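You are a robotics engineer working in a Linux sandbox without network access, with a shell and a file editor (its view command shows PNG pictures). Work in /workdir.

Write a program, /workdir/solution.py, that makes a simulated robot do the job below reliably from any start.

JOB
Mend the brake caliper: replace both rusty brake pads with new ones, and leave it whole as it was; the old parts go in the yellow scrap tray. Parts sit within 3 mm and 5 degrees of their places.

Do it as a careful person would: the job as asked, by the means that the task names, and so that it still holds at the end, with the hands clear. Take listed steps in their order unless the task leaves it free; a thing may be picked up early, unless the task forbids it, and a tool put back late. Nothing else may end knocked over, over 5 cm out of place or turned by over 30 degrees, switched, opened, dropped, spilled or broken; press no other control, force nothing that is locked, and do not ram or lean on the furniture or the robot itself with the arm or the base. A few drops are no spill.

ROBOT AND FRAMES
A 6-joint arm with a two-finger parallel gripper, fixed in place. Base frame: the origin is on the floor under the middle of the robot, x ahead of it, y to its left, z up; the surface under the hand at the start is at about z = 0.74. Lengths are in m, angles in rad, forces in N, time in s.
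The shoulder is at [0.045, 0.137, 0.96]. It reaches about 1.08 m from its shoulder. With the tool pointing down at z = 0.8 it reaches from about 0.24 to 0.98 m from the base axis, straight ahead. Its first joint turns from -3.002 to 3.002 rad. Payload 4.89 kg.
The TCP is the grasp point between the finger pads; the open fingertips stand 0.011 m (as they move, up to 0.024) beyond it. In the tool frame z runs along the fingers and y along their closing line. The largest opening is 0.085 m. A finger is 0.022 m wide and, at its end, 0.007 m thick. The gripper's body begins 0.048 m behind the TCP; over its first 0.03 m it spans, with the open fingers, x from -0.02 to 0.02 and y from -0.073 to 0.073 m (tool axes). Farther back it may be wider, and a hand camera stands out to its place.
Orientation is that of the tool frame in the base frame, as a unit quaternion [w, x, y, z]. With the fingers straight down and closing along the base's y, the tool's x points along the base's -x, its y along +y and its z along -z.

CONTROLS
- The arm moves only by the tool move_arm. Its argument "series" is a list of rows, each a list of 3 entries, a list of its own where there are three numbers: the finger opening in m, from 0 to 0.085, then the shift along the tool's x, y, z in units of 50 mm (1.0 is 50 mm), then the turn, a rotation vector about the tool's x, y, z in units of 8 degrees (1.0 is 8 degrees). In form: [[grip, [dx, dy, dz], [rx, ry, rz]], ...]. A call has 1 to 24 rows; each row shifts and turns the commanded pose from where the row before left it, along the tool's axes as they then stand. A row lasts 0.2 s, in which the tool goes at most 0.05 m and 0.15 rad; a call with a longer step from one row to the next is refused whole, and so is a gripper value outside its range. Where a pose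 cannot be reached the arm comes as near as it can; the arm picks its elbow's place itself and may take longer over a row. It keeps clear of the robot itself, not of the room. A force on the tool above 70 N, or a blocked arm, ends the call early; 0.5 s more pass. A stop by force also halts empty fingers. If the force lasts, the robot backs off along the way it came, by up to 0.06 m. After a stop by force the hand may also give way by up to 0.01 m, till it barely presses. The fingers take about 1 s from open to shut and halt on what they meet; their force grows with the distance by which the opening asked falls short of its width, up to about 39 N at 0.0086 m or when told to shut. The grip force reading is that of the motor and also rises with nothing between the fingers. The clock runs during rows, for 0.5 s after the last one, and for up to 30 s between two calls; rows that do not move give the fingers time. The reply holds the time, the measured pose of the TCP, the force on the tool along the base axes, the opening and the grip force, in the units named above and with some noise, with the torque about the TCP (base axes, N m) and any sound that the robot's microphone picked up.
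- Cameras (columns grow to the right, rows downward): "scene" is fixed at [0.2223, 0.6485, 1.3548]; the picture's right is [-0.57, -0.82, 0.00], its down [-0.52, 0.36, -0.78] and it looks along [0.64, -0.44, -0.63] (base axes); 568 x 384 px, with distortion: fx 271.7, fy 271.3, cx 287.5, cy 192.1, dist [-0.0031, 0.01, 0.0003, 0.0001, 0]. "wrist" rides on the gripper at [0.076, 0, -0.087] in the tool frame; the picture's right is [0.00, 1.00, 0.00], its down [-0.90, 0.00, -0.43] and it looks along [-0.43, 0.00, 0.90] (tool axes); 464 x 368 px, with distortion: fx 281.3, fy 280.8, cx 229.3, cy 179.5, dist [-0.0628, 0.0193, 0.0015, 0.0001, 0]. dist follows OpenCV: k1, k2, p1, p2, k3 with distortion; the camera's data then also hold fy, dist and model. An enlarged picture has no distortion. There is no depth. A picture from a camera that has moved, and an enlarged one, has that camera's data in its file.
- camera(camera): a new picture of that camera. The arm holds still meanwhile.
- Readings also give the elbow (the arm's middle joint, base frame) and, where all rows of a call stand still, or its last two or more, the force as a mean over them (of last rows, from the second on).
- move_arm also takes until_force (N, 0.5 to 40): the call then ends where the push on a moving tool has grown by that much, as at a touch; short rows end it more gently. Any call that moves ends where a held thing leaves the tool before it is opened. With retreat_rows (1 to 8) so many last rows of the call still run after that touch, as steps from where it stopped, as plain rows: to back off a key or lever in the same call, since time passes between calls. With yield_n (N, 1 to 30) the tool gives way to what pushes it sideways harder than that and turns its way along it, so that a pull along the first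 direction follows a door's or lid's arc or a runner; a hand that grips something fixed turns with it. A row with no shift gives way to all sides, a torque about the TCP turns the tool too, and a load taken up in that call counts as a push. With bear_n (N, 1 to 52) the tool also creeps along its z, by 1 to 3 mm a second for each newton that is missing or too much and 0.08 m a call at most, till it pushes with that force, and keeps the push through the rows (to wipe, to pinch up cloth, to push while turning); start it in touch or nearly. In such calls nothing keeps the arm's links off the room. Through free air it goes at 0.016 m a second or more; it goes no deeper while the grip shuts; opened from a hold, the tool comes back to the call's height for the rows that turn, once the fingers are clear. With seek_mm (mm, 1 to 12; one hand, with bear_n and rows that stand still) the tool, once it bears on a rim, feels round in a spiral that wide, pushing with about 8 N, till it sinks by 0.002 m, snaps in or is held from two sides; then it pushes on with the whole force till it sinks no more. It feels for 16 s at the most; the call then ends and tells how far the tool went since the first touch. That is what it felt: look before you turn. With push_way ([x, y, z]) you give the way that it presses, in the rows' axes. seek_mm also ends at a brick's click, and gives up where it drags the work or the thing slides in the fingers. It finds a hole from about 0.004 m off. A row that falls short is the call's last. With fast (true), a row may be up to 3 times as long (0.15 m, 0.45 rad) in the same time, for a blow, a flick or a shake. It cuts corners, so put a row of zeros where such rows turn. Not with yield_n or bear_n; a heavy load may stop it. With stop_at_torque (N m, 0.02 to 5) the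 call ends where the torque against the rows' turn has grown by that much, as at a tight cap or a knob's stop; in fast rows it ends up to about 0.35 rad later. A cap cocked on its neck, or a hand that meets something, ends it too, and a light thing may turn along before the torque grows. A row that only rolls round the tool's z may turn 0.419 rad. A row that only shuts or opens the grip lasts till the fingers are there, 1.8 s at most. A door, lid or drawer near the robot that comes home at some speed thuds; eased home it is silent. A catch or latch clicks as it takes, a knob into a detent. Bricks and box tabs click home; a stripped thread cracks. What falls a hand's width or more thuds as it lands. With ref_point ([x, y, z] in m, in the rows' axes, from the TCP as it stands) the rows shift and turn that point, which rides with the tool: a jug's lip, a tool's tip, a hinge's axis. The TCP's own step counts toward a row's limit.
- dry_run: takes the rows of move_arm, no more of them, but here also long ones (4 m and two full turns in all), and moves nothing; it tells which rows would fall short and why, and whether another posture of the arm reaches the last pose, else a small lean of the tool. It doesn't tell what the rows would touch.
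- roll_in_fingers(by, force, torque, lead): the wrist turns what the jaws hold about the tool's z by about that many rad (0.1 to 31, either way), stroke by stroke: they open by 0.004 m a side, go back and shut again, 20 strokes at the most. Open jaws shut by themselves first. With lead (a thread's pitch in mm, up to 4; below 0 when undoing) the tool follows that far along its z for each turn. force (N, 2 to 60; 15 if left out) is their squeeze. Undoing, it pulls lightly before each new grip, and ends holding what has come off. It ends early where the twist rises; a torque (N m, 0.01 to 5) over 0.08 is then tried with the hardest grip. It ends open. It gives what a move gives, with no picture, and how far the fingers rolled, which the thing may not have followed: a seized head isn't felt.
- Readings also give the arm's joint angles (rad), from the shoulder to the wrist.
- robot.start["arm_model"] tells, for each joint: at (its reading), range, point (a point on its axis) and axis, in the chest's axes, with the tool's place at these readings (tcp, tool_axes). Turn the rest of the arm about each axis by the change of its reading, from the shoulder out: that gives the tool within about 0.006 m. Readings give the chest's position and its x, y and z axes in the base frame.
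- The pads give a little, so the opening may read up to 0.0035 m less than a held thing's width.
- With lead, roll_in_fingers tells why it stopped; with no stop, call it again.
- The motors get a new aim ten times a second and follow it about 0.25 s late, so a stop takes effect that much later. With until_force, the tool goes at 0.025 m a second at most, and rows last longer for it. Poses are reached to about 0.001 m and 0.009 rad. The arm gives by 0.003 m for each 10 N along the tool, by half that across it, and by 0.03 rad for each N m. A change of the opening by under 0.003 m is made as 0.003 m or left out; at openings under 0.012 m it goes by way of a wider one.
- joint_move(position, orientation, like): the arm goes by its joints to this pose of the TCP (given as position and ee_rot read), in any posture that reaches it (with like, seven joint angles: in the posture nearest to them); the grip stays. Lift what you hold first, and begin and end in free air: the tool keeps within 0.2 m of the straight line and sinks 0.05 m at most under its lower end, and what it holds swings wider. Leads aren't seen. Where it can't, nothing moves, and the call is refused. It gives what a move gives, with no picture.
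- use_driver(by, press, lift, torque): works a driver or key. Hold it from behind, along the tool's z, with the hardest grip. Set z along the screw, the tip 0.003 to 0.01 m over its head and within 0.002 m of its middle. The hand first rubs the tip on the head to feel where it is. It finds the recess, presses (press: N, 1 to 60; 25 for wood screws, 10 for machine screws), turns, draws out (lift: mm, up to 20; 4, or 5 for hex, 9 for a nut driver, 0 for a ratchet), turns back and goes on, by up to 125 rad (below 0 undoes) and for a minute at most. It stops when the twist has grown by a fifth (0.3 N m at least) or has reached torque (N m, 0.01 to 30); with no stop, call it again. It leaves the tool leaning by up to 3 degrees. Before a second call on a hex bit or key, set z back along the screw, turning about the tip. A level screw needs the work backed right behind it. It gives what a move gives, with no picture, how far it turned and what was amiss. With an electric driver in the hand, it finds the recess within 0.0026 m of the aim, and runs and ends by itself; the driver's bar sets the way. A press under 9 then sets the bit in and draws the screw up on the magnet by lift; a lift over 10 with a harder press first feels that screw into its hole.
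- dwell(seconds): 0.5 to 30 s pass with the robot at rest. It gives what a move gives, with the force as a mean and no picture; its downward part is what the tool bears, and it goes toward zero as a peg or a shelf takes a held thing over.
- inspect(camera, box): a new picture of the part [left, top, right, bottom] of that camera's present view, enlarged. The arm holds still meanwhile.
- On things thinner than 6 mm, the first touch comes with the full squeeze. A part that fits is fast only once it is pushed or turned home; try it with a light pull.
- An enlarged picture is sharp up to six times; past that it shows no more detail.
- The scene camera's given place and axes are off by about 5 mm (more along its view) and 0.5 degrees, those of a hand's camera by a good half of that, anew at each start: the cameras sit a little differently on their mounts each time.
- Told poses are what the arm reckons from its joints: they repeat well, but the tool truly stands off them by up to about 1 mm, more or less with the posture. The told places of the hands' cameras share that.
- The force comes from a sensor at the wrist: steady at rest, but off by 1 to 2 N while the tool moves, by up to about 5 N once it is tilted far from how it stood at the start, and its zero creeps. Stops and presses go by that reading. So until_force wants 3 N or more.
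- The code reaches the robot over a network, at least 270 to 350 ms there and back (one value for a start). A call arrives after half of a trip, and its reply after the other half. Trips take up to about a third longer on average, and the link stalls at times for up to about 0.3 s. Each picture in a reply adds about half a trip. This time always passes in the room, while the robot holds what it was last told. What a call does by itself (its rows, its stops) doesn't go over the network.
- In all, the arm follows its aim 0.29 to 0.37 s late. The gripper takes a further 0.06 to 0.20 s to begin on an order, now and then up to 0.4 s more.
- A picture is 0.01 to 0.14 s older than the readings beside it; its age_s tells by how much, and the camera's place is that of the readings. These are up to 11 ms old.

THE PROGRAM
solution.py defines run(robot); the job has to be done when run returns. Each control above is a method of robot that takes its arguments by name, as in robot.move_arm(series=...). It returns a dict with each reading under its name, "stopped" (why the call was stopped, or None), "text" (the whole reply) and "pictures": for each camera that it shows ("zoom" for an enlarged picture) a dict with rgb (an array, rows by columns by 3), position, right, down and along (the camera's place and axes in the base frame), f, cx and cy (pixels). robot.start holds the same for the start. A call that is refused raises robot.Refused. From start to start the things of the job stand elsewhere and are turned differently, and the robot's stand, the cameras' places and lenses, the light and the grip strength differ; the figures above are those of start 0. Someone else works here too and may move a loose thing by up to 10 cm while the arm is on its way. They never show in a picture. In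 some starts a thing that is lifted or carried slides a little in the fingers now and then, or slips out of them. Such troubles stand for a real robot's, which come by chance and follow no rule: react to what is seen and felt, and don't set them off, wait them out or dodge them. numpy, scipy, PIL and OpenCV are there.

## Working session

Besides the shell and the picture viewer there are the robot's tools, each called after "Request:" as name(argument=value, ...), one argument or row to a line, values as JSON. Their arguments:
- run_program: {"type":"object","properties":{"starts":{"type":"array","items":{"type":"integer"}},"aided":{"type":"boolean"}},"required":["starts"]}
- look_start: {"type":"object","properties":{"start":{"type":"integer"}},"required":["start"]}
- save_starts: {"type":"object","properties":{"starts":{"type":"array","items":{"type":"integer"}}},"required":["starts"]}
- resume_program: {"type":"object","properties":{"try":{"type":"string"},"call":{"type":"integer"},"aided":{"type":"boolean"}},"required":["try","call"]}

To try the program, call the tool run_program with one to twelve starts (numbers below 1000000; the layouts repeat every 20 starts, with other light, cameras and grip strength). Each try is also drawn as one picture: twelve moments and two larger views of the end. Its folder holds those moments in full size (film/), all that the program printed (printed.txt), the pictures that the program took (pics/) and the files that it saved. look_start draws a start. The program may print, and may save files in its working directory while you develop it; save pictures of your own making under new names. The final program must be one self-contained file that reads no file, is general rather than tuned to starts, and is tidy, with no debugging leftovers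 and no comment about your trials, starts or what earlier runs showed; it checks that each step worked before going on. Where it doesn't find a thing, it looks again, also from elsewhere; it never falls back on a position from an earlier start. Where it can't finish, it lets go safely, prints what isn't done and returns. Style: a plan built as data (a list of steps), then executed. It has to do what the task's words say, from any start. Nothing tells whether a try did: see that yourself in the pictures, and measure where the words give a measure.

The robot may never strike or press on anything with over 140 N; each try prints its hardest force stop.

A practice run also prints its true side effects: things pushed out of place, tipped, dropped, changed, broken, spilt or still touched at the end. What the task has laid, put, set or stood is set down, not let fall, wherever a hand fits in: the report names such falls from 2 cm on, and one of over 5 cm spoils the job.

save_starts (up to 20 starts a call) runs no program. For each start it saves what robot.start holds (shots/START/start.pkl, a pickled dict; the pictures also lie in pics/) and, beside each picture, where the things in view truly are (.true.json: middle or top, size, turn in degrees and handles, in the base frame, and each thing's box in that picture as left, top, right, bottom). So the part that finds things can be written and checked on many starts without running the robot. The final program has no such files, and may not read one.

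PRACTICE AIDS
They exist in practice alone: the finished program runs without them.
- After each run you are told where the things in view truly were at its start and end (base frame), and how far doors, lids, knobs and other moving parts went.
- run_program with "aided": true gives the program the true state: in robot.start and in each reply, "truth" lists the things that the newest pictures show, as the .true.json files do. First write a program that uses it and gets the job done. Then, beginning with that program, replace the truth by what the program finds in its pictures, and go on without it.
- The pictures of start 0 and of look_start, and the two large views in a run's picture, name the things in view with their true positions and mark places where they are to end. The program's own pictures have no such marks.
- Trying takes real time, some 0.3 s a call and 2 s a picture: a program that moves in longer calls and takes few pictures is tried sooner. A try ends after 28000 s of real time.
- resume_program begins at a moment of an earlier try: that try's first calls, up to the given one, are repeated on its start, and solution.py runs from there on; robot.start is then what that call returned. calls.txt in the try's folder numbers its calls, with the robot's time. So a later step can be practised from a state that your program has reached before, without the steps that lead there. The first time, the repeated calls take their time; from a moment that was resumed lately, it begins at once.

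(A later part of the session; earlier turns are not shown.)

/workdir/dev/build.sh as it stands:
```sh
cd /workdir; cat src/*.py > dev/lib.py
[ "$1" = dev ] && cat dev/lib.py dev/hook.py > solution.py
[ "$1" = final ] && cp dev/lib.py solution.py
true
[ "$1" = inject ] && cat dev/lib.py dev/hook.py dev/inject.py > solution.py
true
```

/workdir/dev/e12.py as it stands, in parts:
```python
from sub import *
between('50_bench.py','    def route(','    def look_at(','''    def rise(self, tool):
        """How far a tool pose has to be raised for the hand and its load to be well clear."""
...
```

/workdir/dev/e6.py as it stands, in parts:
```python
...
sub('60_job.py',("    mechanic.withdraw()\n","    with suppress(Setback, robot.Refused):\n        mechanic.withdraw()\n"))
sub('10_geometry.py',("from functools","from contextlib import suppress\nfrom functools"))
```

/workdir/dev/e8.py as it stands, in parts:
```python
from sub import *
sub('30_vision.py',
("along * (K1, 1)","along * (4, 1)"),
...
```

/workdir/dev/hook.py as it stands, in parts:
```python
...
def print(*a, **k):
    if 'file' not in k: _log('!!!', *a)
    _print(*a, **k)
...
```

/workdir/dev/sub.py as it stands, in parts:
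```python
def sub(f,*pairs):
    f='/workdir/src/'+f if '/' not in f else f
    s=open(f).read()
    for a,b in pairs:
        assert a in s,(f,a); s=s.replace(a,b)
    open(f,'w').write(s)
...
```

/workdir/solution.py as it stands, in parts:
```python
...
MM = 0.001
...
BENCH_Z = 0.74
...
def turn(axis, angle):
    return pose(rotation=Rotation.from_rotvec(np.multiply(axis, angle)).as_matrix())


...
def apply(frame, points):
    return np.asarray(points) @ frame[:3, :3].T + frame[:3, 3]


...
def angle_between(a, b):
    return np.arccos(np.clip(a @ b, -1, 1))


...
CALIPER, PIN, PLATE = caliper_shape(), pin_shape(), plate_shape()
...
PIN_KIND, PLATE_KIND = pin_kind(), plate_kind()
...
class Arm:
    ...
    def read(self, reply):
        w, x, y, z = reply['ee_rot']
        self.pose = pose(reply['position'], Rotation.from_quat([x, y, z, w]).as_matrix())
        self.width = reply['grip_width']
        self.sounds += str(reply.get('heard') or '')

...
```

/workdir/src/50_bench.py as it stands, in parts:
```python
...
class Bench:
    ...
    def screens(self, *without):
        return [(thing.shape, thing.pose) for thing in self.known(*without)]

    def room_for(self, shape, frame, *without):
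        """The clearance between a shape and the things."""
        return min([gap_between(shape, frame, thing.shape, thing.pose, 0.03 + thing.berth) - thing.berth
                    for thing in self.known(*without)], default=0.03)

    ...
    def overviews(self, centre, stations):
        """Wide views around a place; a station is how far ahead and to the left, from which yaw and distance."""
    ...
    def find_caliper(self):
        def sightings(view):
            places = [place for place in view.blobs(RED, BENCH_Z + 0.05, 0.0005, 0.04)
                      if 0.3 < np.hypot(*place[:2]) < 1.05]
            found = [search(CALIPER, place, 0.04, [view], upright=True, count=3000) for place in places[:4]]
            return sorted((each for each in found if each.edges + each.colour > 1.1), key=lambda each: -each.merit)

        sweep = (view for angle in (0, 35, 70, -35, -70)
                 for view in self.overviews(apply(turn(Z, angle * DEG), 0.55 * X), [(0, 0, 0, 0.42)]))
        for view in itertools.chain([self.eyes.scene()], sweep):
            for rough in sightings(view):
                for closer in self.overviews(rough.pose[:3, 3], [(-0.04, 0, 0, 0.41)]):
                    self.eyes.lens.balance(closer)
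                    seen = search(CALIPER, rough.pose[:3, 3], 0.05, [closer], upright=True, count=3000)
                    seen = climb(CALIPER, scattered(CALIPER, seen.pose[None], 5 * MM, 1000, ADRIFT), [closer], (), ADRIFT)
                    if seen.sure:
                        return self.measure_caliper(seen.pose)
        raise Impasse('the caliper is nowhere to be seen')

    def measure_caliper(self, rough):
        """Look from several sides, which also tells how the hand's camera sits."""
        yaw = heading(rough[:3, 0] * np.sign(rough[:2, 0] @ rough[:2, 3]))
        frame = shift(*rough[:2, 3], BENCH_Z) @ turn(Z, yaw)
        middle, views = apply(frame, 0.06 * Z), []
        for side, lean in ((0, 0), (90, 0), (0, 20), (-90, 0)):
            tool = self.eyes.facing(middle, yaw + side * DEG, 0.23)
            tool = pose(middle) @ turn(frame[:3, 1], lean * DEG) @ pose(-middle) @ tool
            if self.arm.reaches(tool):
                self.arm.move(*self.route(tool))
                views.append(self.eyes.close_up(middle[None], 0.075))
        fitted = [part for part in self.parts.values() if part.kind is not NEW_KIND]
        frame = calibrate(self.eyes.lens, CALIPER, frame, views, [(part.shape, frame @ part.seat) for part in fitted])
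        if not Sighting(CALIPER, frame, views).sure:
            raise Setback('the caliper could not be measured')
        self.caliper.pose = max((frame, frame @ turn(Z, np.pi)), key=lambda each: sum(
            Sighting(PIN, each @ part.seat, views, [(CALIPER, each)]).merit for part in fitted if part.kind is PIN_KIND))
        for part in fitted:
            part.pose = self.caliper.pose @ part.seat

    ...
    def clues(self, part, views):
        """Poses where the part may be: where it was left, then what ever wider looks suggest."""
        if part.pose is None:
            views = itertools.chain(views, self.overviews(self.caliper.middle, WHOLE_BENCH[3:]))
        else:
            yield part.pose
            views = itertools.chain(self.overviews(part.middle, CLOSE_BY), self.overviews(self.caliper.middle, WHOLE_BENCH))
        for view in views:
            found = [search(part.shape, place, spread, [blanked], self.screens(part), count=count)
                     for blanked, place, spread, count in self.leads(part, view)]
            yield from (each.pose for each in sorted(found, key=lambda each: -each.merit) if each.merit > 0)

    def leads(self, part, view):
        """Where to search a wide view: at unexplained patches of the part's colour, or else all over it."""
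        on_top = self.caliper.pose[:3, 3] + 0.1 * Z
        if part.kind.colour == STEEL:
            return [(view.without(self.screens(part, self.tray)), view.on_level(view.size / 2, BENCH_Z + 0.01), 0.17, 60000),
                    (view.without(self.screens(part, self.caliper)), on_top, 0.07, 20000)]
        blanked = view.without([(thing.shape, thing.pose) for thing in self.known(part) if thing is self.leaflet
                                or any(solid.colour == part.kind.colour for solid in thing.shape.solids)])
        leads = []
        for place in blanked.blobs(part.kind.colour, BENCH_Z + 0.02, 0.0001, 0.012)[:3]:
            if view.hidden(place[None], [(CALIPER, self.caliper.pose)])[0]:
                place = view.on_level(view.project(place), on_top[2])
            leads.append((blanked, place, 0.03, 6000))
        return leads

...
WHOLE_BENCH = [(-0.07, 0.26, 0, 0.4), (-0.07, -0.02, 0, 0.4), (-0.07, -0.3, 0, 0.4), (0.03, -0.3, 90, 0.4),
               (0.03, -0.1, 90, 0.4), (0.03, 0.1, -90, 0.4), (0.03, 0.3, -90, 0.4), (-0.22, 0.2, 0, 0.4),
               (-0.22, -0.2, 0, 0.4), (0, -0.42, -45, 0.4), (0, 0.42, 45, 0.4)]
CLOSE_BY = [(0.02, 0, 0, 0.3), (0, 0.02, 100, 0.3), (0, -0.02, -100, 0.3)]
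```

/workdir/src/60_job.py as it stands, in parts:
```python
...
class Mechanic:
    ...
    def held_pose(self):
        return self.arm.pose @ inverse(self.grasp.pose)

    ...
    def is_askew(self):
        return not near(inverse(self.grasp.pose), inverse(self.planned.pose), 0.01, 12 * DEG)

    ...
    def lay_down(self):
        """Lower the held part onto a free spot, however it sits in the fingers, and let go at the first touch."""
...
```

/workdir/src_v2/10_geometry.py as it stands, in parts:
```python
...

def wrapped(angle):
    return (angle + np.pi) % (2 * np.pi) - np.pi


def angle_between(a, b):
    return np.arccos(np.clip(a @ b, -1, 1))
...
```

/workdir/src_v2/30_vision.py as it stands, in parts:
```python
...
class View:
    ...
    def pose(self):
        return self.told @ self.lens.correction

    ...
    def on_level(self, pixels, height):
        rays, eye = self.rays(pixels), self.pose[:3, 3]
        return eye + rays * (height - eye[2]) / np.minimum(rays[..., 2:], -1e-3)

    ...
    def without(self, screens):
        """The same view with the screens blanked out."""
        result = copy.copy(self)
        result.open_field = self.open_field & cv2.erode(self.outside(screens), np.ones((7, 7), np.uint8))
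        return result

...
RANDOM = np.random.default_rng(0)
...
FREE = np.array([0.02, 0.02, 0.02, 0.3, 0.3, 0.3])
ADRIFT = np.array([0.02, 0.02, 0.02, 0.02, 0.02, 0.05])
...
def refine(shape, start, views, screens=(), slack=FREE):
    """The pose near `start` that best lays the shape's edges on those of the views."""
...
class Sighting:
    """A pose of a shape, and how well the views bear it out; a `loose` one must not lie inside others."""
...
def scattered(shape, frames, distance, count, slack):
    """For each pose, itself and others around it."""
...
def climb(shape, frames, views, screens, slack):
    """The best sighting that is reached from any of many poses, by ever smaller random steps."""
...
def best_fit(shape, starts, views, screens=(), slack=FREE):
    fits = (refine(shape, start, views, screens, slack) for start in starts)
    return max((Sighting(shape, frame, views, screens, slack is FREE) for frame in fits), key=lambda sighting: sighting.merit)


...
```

```bash
cd /workdir; cat src/60_job.py
```

```text
# ---------------------------------------------------------------- the job

Goal = namedtuple('Goal', 'pose cost')
ATTEMPTS = 16


def standing_on(shape, rotation, spot):
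    """The pose with that rotation whose middle is over the spot and whose lowest point is level with it."""
    corners = apply(rotation, shape.corners)
    return pose(spot - np.r_[apply(rotation, shape.middle)[:2], corners[:, 2].min()]) @ rotation


def at_rest(shape, frame):
    """How a shape is expected to lie after it is let go at a pose."""
    rest = max(shape.rests, key=lambda each: each[2, :3] @ frame[2, :3] - 8 * each[2, 3])
    corners = apply(frame, shape.corners)
    pivot = corners[corners[:, 2] < corners[:, 2].min() + 0.5 * MM].mean(0)
    tipped = pose(pivot) @ swing(frame[:3, :3] @ rest[2, :3], Z) @ pose(-pivot) @ frame
    return shift(z=corners[:, 2].min() - apply(tipped, shape.corners)[:, 2].min()) @ tipped


class Mechanic:
    """Carries out the steps of the plan.

    `held` is the part in the hand, `grasp` how it is held, and `planned` how it was meant to be.
    `barred` are places where it could not be set down.
    """

    def __init__(self, robot):
        self.arm = Arm(robot)
        self.eyes = Eyes(robot, self.arm)
        self.bench = Bench(self.arm, self.eyes)
        self.held = self.grasp = self.planned = None
        self.barred = []

    # ------------------------------------------------------------ where parts are, and are to go

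    def seat_goals(self, part):
        seat = self.bench.caliper.pose @ part.seat
        return [Goal(seat @ same, min(k, 1)) for k, same in enumerate(part.kind.alike)]

    def bench_goals(self, part, rotations):
        start = self.arm.pose[:3, 3] if self.held else part.middle
        as_seated = heading((self.bench.caliper.pose @ part.seat)[:3, 0])
        return [Goal(standing_on(part.shape, turn(Z, as_seated + yaw * DEG) @ rotation, spot),
                     cost + 0.25 * rank + abs(yaw) / 120)
                for rank, spot in enumerate(self.bench.free_spots(part, start, self.barred))
                for yaw in range(-180, 180, 30) for rotation, cost in rotations]

    def tray_goals(self, part):
        tray, goals = self.bench.tray, []
        for x, y, yaw, tilt in itertools.product((-0.02, 0, 0.02), (-0.046, 0.046), range(0, 360, 90),
                                                 (45, 52, 90, -45, -52, -90)):
            frame = tray.pose @ standing_on(part.shape, turn(Z, yaw * DEG) @ turn(X, tilt * DEG), (x, y, 0.004))
            middle = apply(at_rest(part.shape, frame), part.shape.middle)
            crowded = max(0, 0.05 - self.bench.room_around(middle[None], part, tray)[0])
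            refused = sum(np.linalg.norm(apply(frame, part.shape.middle) - spot) < 0.03 for spot in self.barred)
            goals.append(Goal(frame, 100 * crowded + 2 * refused + 3 * np.cos(tilt * DEG)))
        return goals

    def nearest_seat(self, part):
        return min((goal.pose for goal in self.seat_goals(part)), key=lambda each: apart(each, part.pose)[1])

    def way_out(self, part):
        return self.bench.caliper.pose[:3, :3] @ unit(part.kind.way_in[-1][:3, 3])

    def is_seated(self, part, distance=2.8 * MM, angle=4 * DEG):
        middle = pose(part.shape.middle)
        return near(part.pose @ middle, self.nearest_seat(part) @ middle, distance, angle)

    def proud(self, pin):
        """How far a pin stands out from its seat; infinite if it is not in its holes."""
        head, tip = apply(inverse(self.bench.caliper.pose @ pin.seat) @ pin.pose, [0 * X, PIN_TIP])
        return -head[0] if max(np.hypot(*head[1:]), np.hypot(*tip[1:])) < 0.004 and tip[0] > head[0] else np.inf

    def is_aside(self, part):
        return all(gap_between(part.shape, part.pose, thing.shape, thing.pose) > 0.01
                   for thing in (self.bench.caliper, self.bench.tray))

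    def is_scrapped(self, part):
        corners = apply(inverse(self.bench.tray.pose) @ part.pose, part.shape.corners)
        return (np.abs(corners) < (0.08, 0.1, 0.03)).all()

    # ------------------------------------------------------------ choosing a grasp

    def crowding(self, part, tool, grasp):
        """A cost for how near the hand comes to things as it goes to a grasp and closes there."""
        rooms = [self.bench.room(tool, grasp.width, part)]
        for back in (0, 0.02):
            if min(rooms[-1]) > 0:
                rooms.append(self.bench.room(tool @ shift(z=-back), grasp.opening, part))
        beside, below = np.min(rooms, axis=0)
        return 4 * MM / beside + 0.5 * MM / below if beside > 0.8 * MM and below > 0.8 * MM else np.inf

    def can_serve(self, tool):
        """Whether the arm can come to a pose and leave it, both upward and along the fingers."""
        return self.arm.reaches(shift(z=0.06) @ tool, tool, tool @ shift(z=-0.045))

    def best_goal(self, part, grasp, goals, limit=np.inf):
        """The cheapest goal that can be reached with a grasp, and its cost."""
        tools = np.array([goal.pose for goal in goals]) @ grasp.pose
        costs = strain(tools) + [goal.cost for goal in goals]
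        best = None
        for k in np.argsort(costs)[:30]:
            if costs[k] + 0.15 >= limit:
                break
            cost = costs[k] + self.crowding(part, tools[k], grasp)
            if cost < limit and self.can_serve(tools[k]):
                best, limit = goals[k], cost - 0.1
        return best, limit

    def choose(self, part, goals, seating=False):
        """The best grasp that takes the part from where it lies to one of the goals, with that goal."""
        grasps = [grasp for grasp in part.kind.grasps if grasp.seats or not seating]
        in_part = np.array([grasp.pose for grasp in grasps])
        tools = part.pose @ in_part
        tilts = np.arccos(np.clip(-in_part[:, :3, 2] @ np.array([goal.pose[2, :3] for goal in goals]).T, -1, 1))
        least = np.where(tilts < MOST_TILT, (tilts / (45 * DEG)) ** 2 + [goal.cost for goal in goals], np.inf).min(1)
        costs = strain(tools) + [grasp.cost for grasp in grasps]
        best, limit = None, np.inf
        for k in np.argsort(costs + least):
            if costs[k] + least[k] + 0.3 >= limit:
                break
            closed = hand_shape(round(grasps[k].width + 2 * MM, 3))
            if (apply(tools[k], closed.corners)[:, 2].min() < BENCH_Z
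                    or gap_between(closed, in_part[k], part.shape, np.eye(4), 2 * MM) < 0.5 * MM):
                continue
            cost = costs[k] + self.crowding(part, tools[k], grasps[k])
            if cost + least[k] < limit:
                goal, rest = self.best_goal(part, grasps[k], goals, limit - cost)
                if goal and self.can_serve(tools[k]):
                    best, limit = (grasps[k], goal.pose), cost + rest
        return best

    # ------------------------------------------------------------ taking and putting

    def grip(self, part, grasp):
        """Close the fingers on a part, after a last look that it has not been moved."""
        arm, bench = self.arm, self.bench
        tool = part.pose @ grasp.pose
        arm.grip = grasp.opening
        arm.settle(*bench.route(tool @ shift(z=-0.04)))
        view = self.eyes.close_up(apply(part.pose, part.shape.corners))
        seen = best_fit(part.shape, [part.pose], [view], bench.screens(part), SNUG)
        unmoved = min(seen.edges, seen.colour) > 0.48 and near(seen.pose, part.pose, 3 * MM, 6 * DEG)
        if seen.in_sight > 0.15 and not unmoved:
            raise Setback(f'the {part.name} is no longer where it was seen')
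        if arm.move(tool, step=0.004, until_force=4):
            if not near(arm.pose, tool, 2.5 * MM, 2 * DEG):
                raise Setback(f'the fingers met something on their way to the {part.name}')
            tool = arm.aim @ shift(z=-0.7 * MM)
        arm.settle(tool)
        arm.jaws(0)
        if abs(arm.width - grasp.width) > 2.5 * MM:
            arm.jaws(max(grasp.opening, min(OPEN, arm.width + 0.01)))
            raise Setback(f'the fingers did not close on the {part.name} as planned')
        self.held, self.planned, part.pose = part, grasp, None
        self.hold(grasp)

    def hold(self, grasp):
        self.grasp, self.bench.load = grasp, (self.held.shape, inverse(grasp.pose))

    def held_pose(self):
        return self.arm.pose @ inverse(self.grasp.pose)

    def check_held(self):
        if self.arm.width < self.grasp.width - 3 * MM:
            raise Setback(f'the {self.held.name} is no longer between the fingers')

    def is_askew(self):
        return not near(inverse(self.grasp.pose), inverse(self.planned.pose), 0.01, 12 * DEG)

    def sidestep(self):
        """A shift that takes the held part out of its holes, or from under anything that overhangs it."""
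        def snags(offset):
            moves = [offset + rise * Z for rise in np.arange(0.006, 0.08, 0.006)]
            return sum(max(0, 2 * MM - self.bench.room_for(part.shape, pose(move) @ frame)) for move in moves)

        part, frame = self.held, self.held_pose()
        x, y, z = apply(inverse(self.bench.caliper.pose) @ frame, PIN_TIP)
        if part.kind is PIN_KIND and abs(x) < 0.055 and np.hypot(abs(y) - 0.024, z - 0.087) < 0.008:
            return -frame[:3, 0] * (x + 0.06)
        if apply(frame, part.shape.corners)[:, 2].min() > BENCH_Z + 0.02 or snags(0 * Z) == 0:
            return 0 * Z
        offsets = [apply(turn(Z, angle * DEG), (far, 0, 0.002)) for far in (0.015, 0.03) for angle in range(0, 360, 30)]
        offsets = [each for each in offsets if min(self.bench.room(pose(each) @ self.arm.aim, self.arm.width)) > 0]
        return min([0 * Z, *offsets], key=lambda each: snags(each) + 0.1 * np.linalg.norm(each))

    def lift(self):
        """Free the held part, and raise it clear of everything."""
        arm, part, offset = self.arm, self.held, self.sidestep()
        if offset.any():
            arm.move(pose(offset) @ arm.aim, step=0.005, until_force=40)
        if arm.move(shift(z=max(0.02, self.bench.rise(arm.aim))) @ arm.aim, step=0.005, until_force=30):
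            self.release()
            raise Setback(f'the {part.name} is caught')
        self.check_held()

    def measure_grasp(self):
        """See how the part truly sits between the fingers."""
        shape, frame = self.bench.load
        self.check_held()
        view = self.eyes.close_up(apply(self.held_pose(), shape.corners)).in_hand()
        self.hold(self.grasp._replace(pose=inverse(fit_between_fingers(shape, frame, view))))
        if self.is_askew():
            raise Setback(f'the {self.held.name} has slid far in the fingers')

    def release(self):
        arm, part = self.arm, self.held
        part.pose = self.held_pose()
        arm.jaws(self.grasp.opening)
        self.held = self.bench.load = None
        arm.move(arm.aim @ shift(z=-0.045), step=0.008)

    def set_down(self, goal, surface=GREY):
        """Lower the held part at the goal till it touches, and let go."""
        arm, part = self.arm, self.held
        arm.move(*self.bench.route(shift(z=0.045) @ goal @ self.grasp.pose), step=0.03)
        self.measure_grasp()
        tool = goal @ self.grasp.pose
        if (not self.bench.looks_bare(part.shape, goal, surface)
                or arm.move(shift(z=0.015) @ tool, step=0.005, until_force=4)
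                or not arm.move(shift(z=-0.01) @ tool, step=0.0015, until_force=3)):
            self.barred.append(apply(goal, part.shape.middle))
            raise Setback(f'the place for the {part.name} is not as expected')
        self.release()
        part.pose = at_rest(part.shape, part.pose)

    def lay_down(self):
        """Lower the held part onto a free spot, however it sits in the fingers, and let go at the first touch."""
        arm, part = self.arm, self.held
        spot = self.bench.free_spots(part, arm.pose[:3, 3], self.barred)[0]
        tool = pose(spot + 0.12 * Z, self.bench.caliper.pose[:3, :3]) @ DOWN
        arm.move(*self.bench.route(tool), step=0.03)
        arm.move(shift(z=-0.105) @ arm.aim, step=0.002, until_force=3)
        self.release()
        part.pose, self.barred = at_rest(part.shape, part.pose), []

    def push_home(self, seat):
        """Push the held part along its way in, and ease off; tells whether it got there."""
        arm, push = self.arm, self.held.kind.push
        out, tool = self.way_out(self.held), seat @ self.grasp.pose
        arm.sounds = ''
        arm.move(pose(-out * (0.002 + GIVE * push)) @ tool, step=0.003 if push > 10 else 0.0015, until_force=push)
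        short = (arm.pose - tool)[:3, 3] @ out
        arm.move(pose(out * (short + 0.3 * MM)) @ tool, step=0.003)
        self.held.latched = 'snap' in arm.sounds
        return short < self.held.kind.engaged

    def feels_captive(self):
        """Whether the held part meets something when it is moved a little to the side."""
        arm, start = self.arm, self.arm.aim
        touched = any(arm.move(start @ shift(y=side * 0.004), step=0.0007, until_force=4) for side in (1, -1))
        arm.move(start, step=0.002)
        return touched

    def insert(self, seat):
        """Bring the held part to the mouth of its seat and feel it in."""
        def tools(target):
            axes = pose(target[:3, 3], self.bench.caliper.pose[:3, :3])
            return [axes @ move @ inverse(axes) @ target @ self.grasp.pose for move in part.kind.way_in]

        arm, part = self.arm, self.held
        arm.move(*self.bench.route(pose(0.02 * self.way_out(part)) @ tools(seat)[0]), step=0.03)
        for aside in part.kind.feelers:
            self.measure_grasp()
            target = pose(self.bench.caliper.pose[:3, :3] @ aside * MM) @ seat
            mouth, *inside = tools(target)
            arm.settle(mouth, step=0.006)
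            if (not any(arm.move(tool, step=0.003, until_force=8) for tool in inside) and self.push_home(target)
                    and (part.kind is not PIN_KIND or self.feels_captive())):
                return self.release()
            arm.move(pose(0.005 * self.way_out(part)) @ mouth, step=0.006)
        raise Setback(f'the {part.name} did not go in')

    def press(self, pin):
        """Press on a pin's head with the side of the shut fingers till it goes no farther."""
        arm = self.arm
        home = self.bench.caliper.pose @ pin.seat @ shift(-0.018, 0, fingertip(0) - 0.005) @ DOWN
        out = self.way_out(pin)
        behind = pose(out * (self.proud(pin) + 0.008)) @ home
        arm.jaws(0)
        arm.settle(*self.bench.route(shift(z=0.03) @ behind))
        if arm.move(behind, step=0.005, until_force=4):
            raise Setback(f'the fingers met something behind the {pin.name}')
        arm.move(pose(-0.015 * out) @ home, step=0.003, until_force=38)
        short = (arm.pose - home)[:3, 3] @ out
        pin.pose, pin.latched = pose(out * (max(short, 0) - self.proud(pin))) @ pin.pose, short < 0.004
        arm.move(behind, shift(z=0.04) @ behind, step=0.008)

    def adjust(self, part):
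        """Ease a part that is nearly in its seat the rest of the way; tells whether it could be gripped."""
        seat = self.nearest_seat(part)
        choice = self.is_seated(part, 7 * MM, 35 * DEG) and self.choose(part, [Goal(seat, 0)], True)
        if choice:
            self.grip(part, choice[0])
            self.push_home(seat)
            self.release()
        return bool(choice)

    def drag_clear(self, part):
        """Rest the shut fingers on a part that cannot be gripped, and slide it toward more room."""
        arm, bench = self.arm, self.bench
        skin = apply(part.pose, part.shape.skin)
        top = skin[skin[:, 2] > skin[:, 2].max() - 1.5 * MM].mean(0)
        course = max((turn(Z, angle * DEG) for angle in range(0, 360, 15)), key=lambda each: sum(
            bench.room_for(part.shape, pose(apply(each, far * X)) @ part.pose, part) for far in (0.01, 0.025, 0.05)))
        tools = np.array([pose(top) @ course @ turn(Y, lean * DEG) @ turn(Z, yaw * DEG) @ DOWN @ shift(z=-fingertip(0))
                          for lean in (0, 15, 30, 45) for yaw in range(0, 360, 45)])
        rooms = np.array([bench.room(tool, 0, part)[0] for tool in tools])
        costs = np.where(rooms > MM, strain(tools) + 4 * MM / np.maximum(rooms, MM), np.inf)
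        tool = tools[costs.argmin()]
        if np.isinf(costs.min()) or not self.can_serve(tool):
            raise Setback(f'there is no room to handle the {part.name}')
        arm.jaws(0)
        arm.settle(*bench.route(tool @ shift(z=-0.03)))
        arm.move(tool @ shift(z=0.004), step=0.0015, until_force=4)
        start = arm.pose
        arm.move(shift(z=-0.0025) @ arm.aim)
        arm.move(pose(apply(course, 0.05 * X)) @ arm.aim, step=0.002, until_force=12)
        part.pose = shift(*(arm.pose - start)[:2, 3]) @ part.pose
        arm.move(arm.aim @ shift(z=-0.04), step=0.008)

    def recover(self):
        """After a setback, leave the hand in free air and take note of a part that is gone from it."""
        arm, part = self.arm, self.held
        if part:
            arm.jaws(0)
            self.hold(self.grasp._replace(width=arm.width))
        if part and arm.width < 0.8 * MM:
            frame = self.held_pose()
            while apply(frame, part.shape.corners)[:, 2].min() > BENCH_Z and self.bench.room_for(part.shape, frame) > -MM:
                frame = shift(z=-0.002) @ frame
            part.pose, self.held, self.bench.load = frame, None, None
        if self.held:
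            self.lift()
        elif self.bench.headroom(arm.aim) < 0.015:
            arm.move(arm.aim @ shift(z=-0.04), step=0.01)

    def advance(self, part, goals, finish, seating=False):
        """Take the part to one of the goals or, if no grasp allows that, to a better pose on the bench."""
        resting = [(turn(Z, RANDOM.uniform(-np.pi, np.pi)) @ pose(rotation=rest[:3, :3]), 4 * angle_between(rest[2, :3], Z))
                   for rest in part.shape.rests]
        if self.held and (self.is_askew() or len(self.barred) > 2):
            return self.lay_down()
        stages = [(goals, finish, seating), (self.bench_goals(part, part.kind.ready), self.set_down, False),
                  (self.bench_goals(part, resting), self.set_down, False)]
        for goals, finish, seating in stages:
            if self.held:
                goal, _ = self.best_goal(part, self.grasp, goals)
                if goal and not seating:
                    return finish(goal.pose)
            elif choice := self.choose(part, goals, seating):
                self.grip(part, choice[0])
                self.lift()
                return finish(choice[1])
        return self.lay_down() if self.held else self.drag_clear(part)

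    # ------------------------------------------------------------ steps; each tells whether it found its work done

    def survey(self):
        self.bench.survey()
        return True

    def lay_aside(self, part):
        if not self.held and self.is_aside(part):
            return True
        self.advance(part, self.bench_goals(part, part.kind.ready), self.set_down)
        return False

    def scrap(self, part):
        self.bench.find_tray(self.bench.overviews(self.bench.tray.middle, CLOSE_BY + WHOLE_BENCH))
        if not self.held and self.is_scrapped(part):
            return True
        self.advance(part, self.tray_goals(part), lambda goal: self.set_down(goal, YELLOW))
        return False

    def fit(self, part):
        if not self.held and self.is_seated(part):
            return True
        self.advance(part, self.seat_goals(part), self.insert, True)
        return False

    def drive_home(self, pin):
        if self.held or self.proud(pin) > PIN_STARTED + pin.kind.engaged:
            goals = [Goal(self.bench.caliper.pose @ pin.seat @ shift(-PIN_STARTED) @ roll, 0) for roll in ROLLS]
            self.advance(pin, goals, self.insert, True)
        elif pin.latched and self.proud(pin) < 1.5 * MM:
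            return True
        else:
            self.press(pin)
        return False

    def check(self, part):
        if self.is_seated(part, 2 * MM):
            return True
        if not self.adjust(part):
            raise Impasse(f'the {part.name} is out of its place')
        return False

    def perform(self, action, name):
        """Look, act and look again, until the step's work is seen to be done."""
        parts = [self.bench.parts[name]] if name else []
        troubled, self.barred = False, []
        for _ in range(ATTEMPTS):
            try:
                if troubled:
                    troubled = False
                    self.recover()
                if parts and not self.held:
                    self.bench.locate(*parts)
                if action(self, *parts):
                    return
            except Setback as setback:
                print(f'{action.__name__} {name}: {setback}')
                troubled = True
        raise Impasse('too many attempts')

    def withdraw(self):
        """Put down what is still held, and raise the hand."""
        arm = self.arm
        if self.held:
            with suppress(Setback):
                self.lay_down()
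        if self.held:
            with suppress(Setback):
                arm.move(shift(z=BENCH_Z - arm.aim[2, 3]) @ arm.aim, step=0.004, until_force=3)
            self.release()
        arm.move(shift(z=max(0, CEILING - 0.03 - arm.aim[2, 3])) @ arm.aim)


PLAN = [
    (Mechanic.survey, ''),
    (Mechanic.lay_aside, 'left pin'),
    (Mechanic.lay_aside, 'right pin'),
    (Mechanic.lay_aside, 'plate'),
    (Mechanic.scrap, 'near rusty pad'),
    (Mechanic.scrap, 'far rusty pad'),
    (Mechanic.fit, 'far new pad'),
    (Mechanic.fit, 'near new pad'),
    (Mechanic.fit, 'plate'),
    (Mechanic.drive_home, 'right pin'),
    (Mechanic.drive_home, 'left pin'),
    (Mechanic.check, 'plate'),
    (Mechanic.check, 'right pin'),
    (Mechanic.check, 'left pin'),
]


def run(robot):
    mechanic = Mechanic(robot)
    for done, (action, name) in enumerate(PLAN):
        try:
            mechanic.perform(action, name)
        except (Impasse, robot.Refused) as reason:
            print(f'Stopped: {reason}. Not done:', ', '.join(f'{step.__name__} {what}' for step, what in PLAN[done:]))
            break
    else:
        print('Both pads are replaced, and the caliper is whole again.')
    with suppress(Setback, robot.Refused):
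        mechanic.withdraw()
```

```bash
cd /workdir/dev; cat sub.py; cat > e14.py <<'EOF'
from sub import sub
sub('30_vision.py',
("""    fits = (refine(shape, start, views, screens, slack) for start in starts)
    return max((Sighting(shape, frame, views, screens, slack is FREE) for frame in fits), key=lambda sighting: sighting.merit)
""",
"""    fits = (refine(shape, start, views, screens, slack) for start in starts)
    return max((Sighting(shape, frame, views, screens, slack is FREE) for frame in fits), key=lambda each: each.merit)
"""))
sub('50_bench.py',
("""                    seen = climb(CALIPER, scattered(CALIPER, seen.pose[None], 5 * MM, 1000, ADRIFT), [closer], (), ADRIFT)
""",
"""                    around = scattered(CALIPER, seen.pose[None], 5 * MM, 1000, ADRIFT)
                    seen = climb(CALIPER, around, [closer], (), ADRIFT)
"""),
("""        self.caliper.pose = max((frame, frame @ turn(Z, np.pi)), key=lambda each: sum(
            Sighting(PIN, each @ part.seat, views, [(CALIPER, each)]).merit for part in fitted if part.kind is PIN_KIND))
""",
"""        pins = [part for part in fitted if part.kind is PIN_KIND]
        self.caliper.pose = max((frame, frame @ turn(Z, np.pi)), key=lambda each: sum(
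            Sighting(PIN, each @ pin.seat, views, [(CALIPER, each)]).merit for pin in pins))
"""),
("""            views = itertools.chain(self.overviews(part.middle, CLOSE_BY), self.overviews(self.caliper.middle, WHOLE_BENCH))
""",
"""            views = itertools.chain(self.overviews(part.middle, CLOSE_BY),
                                    self.overviews(self.caliper.middle, WHOLE_BENCH))
"""),
("""            return [(view.without(self.screens(part, self.tray)), view.on_level(view.size / 2, BENCH_Z + 0.01), 0.17, 60000),
""",
"""            middle = view.on_level(view.size / 2, BENCH_Z + 0.01)
            return [(view.without(self.screens(part, self.tray)), middle, 0.17, 60000),
"""))
sub('60_job.py',
("""            frame = self.held_pose()
            while apply(frame, part.shape.corners)[:, 2].min() > BENCH_Z and self.bench.room_for(part.shape, frame) > -MM:
""",
"""            shape, frame = part.shape, self.held_pose()
            while apply(frame, shape.corners)[:, 2].min() > BENCH_Z and self.bench.room_for(shape, frame) > -MM:
"""),
("""        resting = [(turn(Z, RANDOM.uniform(-np.pi, np.pi)) @ pose(rotation=rest[:3, :3]), 4 * angle_between(rest[2, :3], Z))
                   for rest in part.shape.rests]
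        if self.held and (self.is_askew() or len(self.barred) > 2):
            return self.lay_down()
""",
"""        if self.held and (self.is_askew() or len(self.barred) > 2):
            return self.lay_down()
        resting = [(turn(Z, RANDOM.uniform(-np.pi, np.pi)) @ pose(rotation=rest[:3, :3]),
                    4 * angle_between(rest[2, :3], Z)) for rest in part.shape.rests]
"""))
EOF
python e14.py; cd ..; sh dev/build.sh final; awk 'length>120 {print FILENAME": "FNR": "length}' solution.py
python - <<'EOF'
import ast,re,collections
src=open('/workdir/solution.py').read()
t=ast.parse(src)
names=set()
for n in ast.walk(t):
    if isinstance(n,(ast.FunctionDef,ast.ClassDef)): names.add(n.name)
    if isinstance(n,ast.Name) and isinstance(n.ctx,ast.Store): names.add(n.id)
    if isinstance(n,ast.Attribute) and isinstance(n.ctx,ast.Store): names.add(n.attr)
    if isinstance(n,ast.alias): names.add(n.asname or n.name)
    if isinstance(n,ast.arg): names.add(n.arg)
loads=collections.Counter()
for n in ast.walk(t):
    if isinstance(n,ast.Name) and isinstance(n.ctx,ast.Load): loads[n.id]+=1
    if isinstance(n,ast.Attribute) and isinstance(n.ctx,ast.Load): loads[n.attr]+=1
print('never loaded:',sorted(x for x in names if not loads[x]))
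# per function unused locals/args
for f in ast.walk(t):
    if isinstance(f,ast.FunctionDef):
        st={n.id for n in ast.walk(f) if isinstance(n,ast.Name) and isinstance(n.ctx,ast.Store)}|{a.arg for a in f.args.args}
        ld={n.id for n in ast.walk(f) if isinstance(n,ast.Name) and isinstance(n.ctx,ast.Load)}
        u=st-ld-{'_','self'}
        if u: print(f.name,u)
EOF
```

```text
def sub(f,*pairs):
    f='/workdir/src/'+f if '/' not in f else f
    s=open(f).read()
    for a,b in pairs:
        assert a in s,(f,a); s=s.replace(a,b)
    open(f,'w').write(s)
def between(f,a,b,new):
    f='/workdir/src/'+f if '/' not in f else f
    s=open(f).read(); i=s.index(a); j=s.index(b,i) if b else len(s)
    open(f,'w').write(s[:i]+new+s[j:])
never loaded: ['_', '__init__', 'run', 'wrapped']
```

```bash
cd /workdir/dev; python - <<'EOF'
from sub import sub
sub('10_geometry.py',("""def wrapped(angle):
    return (angle + np.pi) % (2 * np.pi) - np.pi


""",""))
EOF
grep -l "wrapped" *.py; cd ..; sh dev/build.sh final; python -c "
import time; t=time.time()
import solution; print(time.time()-t)"; tail -5 solution.py; wc solution.py; cp -r src src_v3; rm -rf __pycache__
```

```text
lib.py
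t5.py
2.112809658050537
            break
    else:
        print('Both pads are replaced, and the caliper is whole again.')
    with suppress(Setback, robot.Refused):
        mechanic.withdraw()
 1788 10802 90108 solution.py
```

Request:
run_program(
  starts=[100,101,102,103,104,105,106,107,108,109],
)

```text
start 100: the program ran to its end; ended at 1025 s after 494 calls; force stops 0; side effects: none; picture: runs/018_start100/film.png
truly, at the start (base frame, m): new brake pad middle [0.503, -0.372, 0.769], turned 151.0 degrees; new brake pad middle [0.524, -0.156, 0.769], turned -60.0 degrees; anti-rattle plate middle [0.68, -0.07, 0.837], turned -90.0 degrees; retaining pin middle [0.676, -0.046, 0.827], turned -90.0 degrees; retaining pin middle [0.676, -0.094, 0.827], turned -90.0 degrees; rusty brake pad middle [0.657, -0.07, 0.806], turned -90.0 degrees; rusty brake pad middle [0.703, -0.07, 0.806], turned 90.0 degrees; yellow scrap tray top [0.685, 0.18, 0.744], turned -90.0 degrees; yellow scrap tray middle [0.685, 0.18, 0.755], turned -90.0 degrees
truly, at the end (base frame, m): new brake pad middle [0.661, -0.07, 0.806], turned -90.0 degrees; new brake pad middle [0.699, -0.07, 0.806], turned 90.0 degrees; anti-rattle plate middle [0.68, -0.07, 0.837], turned -90.0 degrees; retaining pin middle [0.676, -0.046, 0.827], turned -91.0 degrees; retaining pin middle [0.676, -0.094, 0.827], turned -90.0 degrees; rusty brake pad middle [0.706, 0.223, 0.748], turned 0.0 degrees; rusty brake pad middle [0.706, 0.14, 0.748], turned -179.0 degrees; yellow scrap tray top [0.685, 0.18, 0.744], turned -90.0 degrees; yellow scrap tray middle [0.685, 0.18, 0.755], turned -90.0 degrees; pad stand middle [0.65, -0.31, 0.752], turned -90.0 degrees;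 brake pad leaflet middle [0.999, -0.07, 0.873], turned -90.0 degrees
Both pads are replaced, and the caliper is whole again.

start 101: the program ran to its end; ended at 1117 s after 525 calls; force stops 0; side effects: none; picture: runs/018_start101/film.png
truly, at the start (base frame, m): new brake pad middle [0.745, 0.327, 0.769], turned 176.0 degrees; new brake pad middle [0.72, 0.498, 0.769], turned 19.0 degrees; anti-rattle plate middle [0.53, 0.502, 0.837], turned -45.0 degrees; retaining pin middle [0.51, 0.516, 0.827], turned -45.0 degrees; retaining pin middle [0.544, 0.482, 0.827], turned -45.0 degrees; rusty brake pad middle [0.514, 0.485, 0.806], turned -45.0 degrees; rusty brake pad middle [0.547, 0.518, 0.806], turned 135.0 degrees; yellow scrap tray top [0.357, 0.682, 0.744], turned -45.0 degrees; pad stand middle [0.679, 0.311, 0.752], turned -45.0 degrees
truly, at the end (base frame, m): new brake pad middle [0.517, 0.489, 0.806], turned -45.0 degrees; new brake pad middle [0.544, 0.515, 0.806], turned 135.0 degrees; anti-rattle plate middle [0.53, 0.502, 0.837], turned -45.0 degrees; retaining pin middle [0.51, 0.516, 0.827], turned -46.0 degrees; retaining pin middle [0.544, 0.482, 0.827], turned -45.0 degrees; rusty brake pad middle [0.335, 0.731, 0.748], turned 50.0 degrees; rusty brake pad middle [0.402, 0.664, 0.748], turned -136.0 degrees; yellow scrap tray top [0.357, 0.682, 0.744], turned -45.0 degrees; pad stand middle [0.679, 0.311, 0.752], turned -45.0 degrees; yellow scrap tray middle [0.357, 0.682, 0.755], turned -45.0 degrees; brake pad leaflet middle [0.663, 0.801, 0.873], turned -47.0 degrees
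Both pads are replaced, and the caliper is whole again.

start 102: the program ran to its end; ended at 1065 s after 502 calls; force stops 0; side effects: none; picture: runs/018_start102/film.png
truly, at the start (base frame, m): new brake pad middle [0.755, -0.426, 0.769], turned -102.0 degrees; new brake pad middle [0.694, -0.264, 0.769], turned -167.0 degrees; anti-rattle plate middle [0.63, -0.07, 0.837], turned -90.0 degrees; retaining pin middle [0.626, -0.046, 0.827], turned -90.0 degrees; retaining pin middle [0.626, -0.094, 0.827], turned -90.0 degrees; rusty brake pad middle [0.607, -0.07, 0.806], turned -90.0 degrees; rusty brake pad middle [0.653, -0.07, 0.806], turned 90.0 degrees; yellow scrap tray top [0.635, 0.18, 0.744], turned -90.0 degrees; yellow scrap tray middle [0.635, 0.18, 0.755], turned -90.0 degrees
truly, at the end (base frame, m): new brake pad middle [0.611, -0.069, 0.806], turned -90.0 degrees; new brake pad middle [0.649, -0.07, 0.806], turned 90.0 degrees; anti-rattle plate middle [0.63, -0.071, 0.837], turned -90.0 degrees; retaining pin middle [0.626, -0.046, 0.827], turned -89.0 degrees; retaining pin middle [0.626, -0.094, 0.827], turned -91.0 degrees; rusty brake pad middle [0.658, 0.224, 0.748], turned 2.0 degrees; rusty brake pad middle [0.655, 0.138, 0.748], turned 179.0 degrees; yellow scrap tray top [0.635, 0.18, 0.744], turned -90.0 degrees; yellow scrap tray middle [0.635, 0.18, 0.755], turned -90.0 degrees; brake pad leaflet middle [0.916, -0.108, 0.873], turned -70.0 degrees; pad stand middle [0.6, -0.31, 0.752], turned -90.0 degrees
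Both pads are replaced, and the caliper is whole again.

start 103: the program ran to its end; ended at 1071 s after 497 calls; force stops 0; side effects: none; picture: runs/018_start103/film.png
truly, at the start (base frame, m): new brake pad middle [0.707, 0.215, 0.769], turned -38.0 degrees; new brake pad middle [0.577, 0.411, 0.769], turned 91.0 degrees; anti-rattle plate middle [0.46, 0.361, 0.837], turned -45.0 degrees; retaining pin middle [0.44, 0.375, 0.827], turned -45.0 degrees; retaining pin middle [0.474, 0.341, 0.827], turned -45.0 degrees; rusty brake pad middle [0.443, 0.344, 0.806], turned -45.0 degrees; rusty brake pad middle [0.476, 0.377, 0.806], turned 135.0 degrees; yellow scrap tray top [0.286, 0.541, 0.744], turned -45.0 degrees; pad stand middle [0.608, 0.17, 0.752], turned -45.0 degrees; yellow scrap tray middle [0.286, 0.541, 0.755], turned -45.0 degrees
truly, at the end (base frame, m): new brake pad middle [0.473, 0.374, 0.806], turned 135.0 degrees; new brake pad middle [0.446, 0.347, 0.806], turned -45.0 degrees; anti-rattle plate middle [0.459, 0.361, 0.837], turned -45.0 degrees; retaining pin middle [0.44, 0.375, 0.827], turned -46.0 degrees; retaining pin middle [0.473, 0.341, 0.827], turned -46.0 degrees; rusty brake pad middle [0.272, 0.588, 0.748], turned 45.0 degrees; rusty brake pad middle [0.331, 0.527, 0.748], turned -134.0 degrees; yellow scrap tray top [0.286, 0.541, 0.744], turned -45.0 degrees; yellow scrap tray middle [0.286, 0.541, 0.755], turned -45.0 degrees; pad stand middle [0.608, 0.17, 0.752], turned -45.0 degrees; brake pad leaflet middle [0.637, 0.636, 0.873], turned -30.0 degrees
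Both pads are replaced, and the caliper is whole again.

start 104: the program ran to its end; ended at 1018 s after 502 calls; force stops 0; side effects: none; picture: runs/018_start104/film.png
truly, at the start (base frame, m): new brake pad middle [0.41, -0.671, 0.769], turned -11.0 degrees; new brake pad middle [0.593, -0.676, 0.769], turned 126.0 degrees; anti-rattle plate middle [0.714, -0.389, 0.837], turned -135.0 degrees; retaining pin middle [0.728, -0.369, 0.827], turned -135.0 degrees; retaining pin middle [0.694, -0.403, 0.827], turned -135.0 degrees; rusty brake pad middle [0.698, -0.372, 0.806], turned -135.0 degrees; rusty brake pad middle [0.731, -0.405, 0.806], turned 45.0 degrees; yellow scrap tray top [0.895, -0.215, 0.744], turned -135.0 degrees; pad stand middle [0.523, -0.537, 0.752], turned -135.0 degrees
truly, at the end (base frame, m): new brake pad middle [0.701, -0.376, 0.806], turned -135.0 degrees; new brake pad middle [0.728, -0.402, 0.806], turned 45.0 degrees; anti-rattle plate middle [0.714, -0.389, 0.837], turned -135.0 degrees; retaining pin middle [0.728, -0.369, 0.827], turned -136.0 degrees; retaining pin middle [0.694, -0.403, 0.827], turned -135.0 degrees; rusty brake pad middle [0.938, -0.199, 0.748], turned 136.0 degrees; rusty brake pad middle [0.871, -0.265, 0.748], turned -45.0 degrees; yellow scrap tray top [0.895, -0.215, 0.744], turned -135.0 degrees; yellow scrap tray middle [0.895, -0.215, 0.755], turned -135.0 degrees; pad stand middle [0.523, -0.537, 0.752], turned -135.0 degrees; brake pad leaflet middle [1.012, -0.512, 0.873], turned -128.0 degrees
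Both pads are replaced, and the caliper is whole again.

start 105: the program ran to its end; ended at 1206 s after 571 calls; force stops 0; side effects: none; picture: runs/018_start105/film.png
truly, at the start (base frame, m): new brake pad middle [0.772, 0.048, 0.769], turned -86.0 degrees; new brake pad middle [0.72, 0.472, 0.748], turned -68.0 degrees; anti-rattle plate middle [0.601, 0.431, 0.837], turned -45.0 degrees; retaining pin middle [0.581, 0.445, 0.827], turned -45.0 degrees; retaining pin middle [0.615, 0.411, 0.827], turned -45.0 degrees; rusty brake pad middle [0.585, 0.415, 0.806], turned -45.0 degrees; rusty brake pad middle [0.618, 0.448, 0.806], turned 135.0 degrees; yellow scrap tray top [0.428, 0.612, 0.744], turned -45.0 degrees; yellow scrap tray middle [0.428, 0.612, 0.755], turned -45.0 degrees
truly, at the end (base frame, m): new brake pad middle [0.614, 0.445, 0.806], turned 135.0 degrees; new brake pad middle [0.588, 0.417, 0.806], turned -45.0 degrees; anti-rattle plate middle [0.602, 0.431, 0.837], turned -45.0 degrees; retaining pin middle [0.581, 0.445, 0.827], turned -44.0 degrees; retaining pin middle [0.615, 0.411, 0.827], turned -46.0 degrees; rusty brake pad middle [0.412, 0.656, 0.748], turned 45.0 degrees; rusty brake pad middle [0.47, 0.592, 0.748], turned -136.0 degrees; yellow scrap tray top [0.428, 0.612, 0.744], turned -45.0 degrees; yellow scrap tray middle [0.428, 0.612, 0.755], turned -45.0 degrees; pad stand middle [0.75, 0.24, 0.752], turned -45.0 degrees; brake pad leaflet middle [0.773, 0.695, 0.873], turned -44.0 degrees
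fit plate: the plate is no longer where it was seen
Both pads are replaced, and the caliper is whole again.

start 106: the program ran to its end; ended at 1204 s after 568 calls; force stops 0; side effects: none; picture: runs/018_start106/film.png
truly, at the start (base frame, m): new brake pad middle [0.381, 0.418, 0.748], turned -165.0 degrees; new brake pad middle [0.363, 0.326, 0.769], turned 103.0 degrees; anti-rattle plate middle [0.424, 0.537, 0.837], turned -45.0 degrees; retaining pin middle [0.404, 0.551, 0.827], turned -45.0 degrees; retaining pin middle [0.438, 0.517, 0.827], turned -45.0 degrees; rusty brake pad middle [0.408, 0.521, 0.806], turned -45.0 degrees; rusty brake pad middle [0.441, 0.554, 0.806], turned 135.0 degrees; yellow scrap tray top [0.251, 0.718, 0.744], turned -45.0 degrees; pad stand middle [0.573, 0.346, 0.752], turned -45.0 degrees
truly, at the end (base frame, m): new brake pad middle [0.411, 0.523, 0.806], turned -45.0 degrees; new brake pad middle [0.438, 0.55, 0.806], turned 135.0 degrees; anti-rattle plate middle [0.423, 0.536, 0.837], turned -45.0 degrees; retaining pin middle [0.404, 0.551, 0.827], turned -45.0 degrees; retaining pin middle [0.438, 0.517, 0.827], turned -45.0 degrees; rusty brake pad middle [0.234, 0.763, 0.748], turned 46.0 degrees; rusty brake pad middle [0.293, 0.704, 0.748], turned -136.0 degrees; yellow scrap tray top [0.251, 0.718, 0.744], turned -45.0 degrees; yellow scrap tray middle [0.251, 0.718, 0.755], turned -45.0 degrees; pad stand middle [0.573, 0.346, 0.752], turned -45.0 degrees; brake pad leaflet middle [0.622, 0.769, 0.873], turned -38.0 degrees
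Both pads are replaced, and the caliper is whole again.

start 107: the program ran to its end; ended at 1065 s after 496 calls; force stops 0; side effects: none; picture: runs/018_start107/film.png
truly, at the start (base frame, m): new brake pad middle [0.785, -0.226, 0.769], turned -102.0 degrees; new brake pad middle [0.804, -0.362, 0.769], turned 146.0 degrees; anti-rattle plate middle [0.68, -0.07, 0.837], turned -90.0 degrees; retaining pin middle [0.676, -0.046, 0.827], turned -90.0 degrees; retaining pin middle [0.676, -0.094, 0.827], turned -90.0 degrees; rusty brake pad middle [0.657, -0.07, 0.806], turned -90.0 degrees; rusty brake pad middle [0.703, -0.07, 0.806], turned 90.0 degrees; yellow scrap tray top [0.685, 0.18, 0.744], turned -90.0 degrees; pad stand middle [0.65, -0.31, 0.752], turned -90.0 degrees
truly, at the end (base frame, m): new brake pad middle [0.661, -0.069, 0.806], turned -90.0 degrees; new brake pad middle [0.699, -0.07, 0.806], turned 90.0 degrees; anti-rattle plate middle [0.68, -0.071, 0.837], turned -90.0 degrees; retaining pin middle [0.676, -0.046, 0.827], turned -91.0 degrees; retaining pin middle [0.676, -0.094, 0.827], turned -91.0 degrees; rusty brake pad middle [0.707, 0.218, 0.748], turned 2.0 degrees; rusty brake pad middle [0.706, 0.136, 0.748], turned 180.0 degrees; yellow scrap tray top [0.685, 0.18, 0.744], turned -90.0 degrees; yellow scrap tray middle [0.685, 0.18, 0.755], turned -90.0 degrees; pad stand middle [0.65, -0.31, 0.752], turned -90.0 degrees; brake pad leaflet middle [0.994, -0.085, 0.873], turned -94.0 degrees
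Both pads are replaced, and the caliper is whole again.

start 108: the program ran to its end; ended at 1083 s after 512 calls; force stops 0; side effects: none; picture: runs/018_start108/film.png
truly, at the start (base frame, m): new brake pad middle [0.355, 0.386, 0.769], turned -24.0 degrees; new brake pad middle [0.524, 0.221, 0.769], turned -137.0 degrees; anti-rattle plate middle [0.53, 0.431, 0.837], turned -45.0 degrees; retaining pin middle [0.51, 0.445, 0.827], turned -45.0 degrees; retaining pin middle [0.544, 0.411, 0.827], turned -45.0 degrees; rusty brake pad middle [0.514, 0.415, 0.806], turned -45.0 degrees; rusty brake pad middle [0.547, 0.448, 0.806], turned 135.0 degrees; yellow scrap tray top [0.357, 0.612, 0.744], turned -45.0 degrees; pad stand middle [0.679, 0.24, 0.752], turned -45.0 degrees; yellow scrap tray middle [0.357, 0.612, 0.755], turned -45.0 degrees
truly, at the end (base frame, m): new brake pad middle [0.544, 0.444, 0.806], turned 135.0 degrees; new brake pad middle [0.517, 0.418, 0.806], turned -45.0 degrees; anti-rattle plate middle [0.53, 0.432, 0.837], turned -45.0 degrees; retaining pin middle [0.51, 0.445, 0.827], turned -45.0 degrees; retaining pin middle [0.544, 0.411, 0.827], turned -46.0 degrees; rusty brake pad middle [0.345, 0.655, 0.748], turned 44.0 degrees; rusty brake pad middle [0.408, 0.591, 0.748], turned -135.0 degrees; yellow scrap tray top [0.357, 0.612, 0.744], turned -45.0 degrees; pad stand middle [0.679, 0.24, 0.752], turned -45.0 degrees; brake pad leaflet middle [0.698, 0.671, 0.873], turned -25.0 degrees; yellow scrap tray middle [0.357, 0.612, 0.755], turned -45.0 degrees
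drive_home left pin: the fingers met something on their way to the left pin
Both pads are replaced, and the caliper is whole again.

start 109: the program ran to its end; ended at 1057 s after 496 calls; force stops 0; side effects: none; picture: runs/018_start109/film.png
truly, at the start (base frame, m): new brake pad middle [0.499, 0.28, 0.769], turned -179.0 degrees; new brake pad middle [0.554, 0.159, 0.769], turned -109.0 degrees; anti-rattle plate middle [0.495, 0.467, 0.837], turned -45.0 degrees; retaining pin middle [0.475, 0.481, 0.827], turned -45.0 degrees; retaining pin middle [0.509, 0.447, 0.827], turned -45.0 degrees; rusty brake pad middle [0.479, 0.45, 0.806], turned -45.0 degrees; rusty brake pad middle [0.512, 0.483, 0.806], turned 135.0 degrees; yellow scrap tray top [0.322, 0.647, 0.744], turned -45.0 degrees; yellow scrap tray middle [0.322, 0.647, 0.755], turned -45.0 degrees
truly, at the end (base frame, m): new brake pad middle [0.482, 0.454, 0.806], turned -45.0 degrees; new brake pad middle [0.508, 0.48, 0.806], turned 135.0 degrees; anti-rattle plate middle [0.495, 0.467, 0.837], turned -45.0 degrees; retaining pin middle [0.475, 0.48, 0.827], turned -45.0 degrees; retaining pin middle [0.509, 0.446, 0.827], turned -46.0 degrees; rusty brake pad middle [0.308, 0.692, 0.748], turned 46.0 degrees; rusty brake pad middle [0.37, 0.626, 0.748], turned -134.0 degrees; yellow scrap tray top [0.322, 0.647, 0.744], turned -45.0 degrees; brake pad leaflet middle [0.623, 0.715, 0.873], turned -35.0 degrees; pad stand middle [0.644, 0.276, 0.752], turned -45.0 degrees; yellow scrap tray middle [0.322, 0.647, 0.755], turned -45.0 degrees
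Both pads are replaced, and the caliper is whole again.
```

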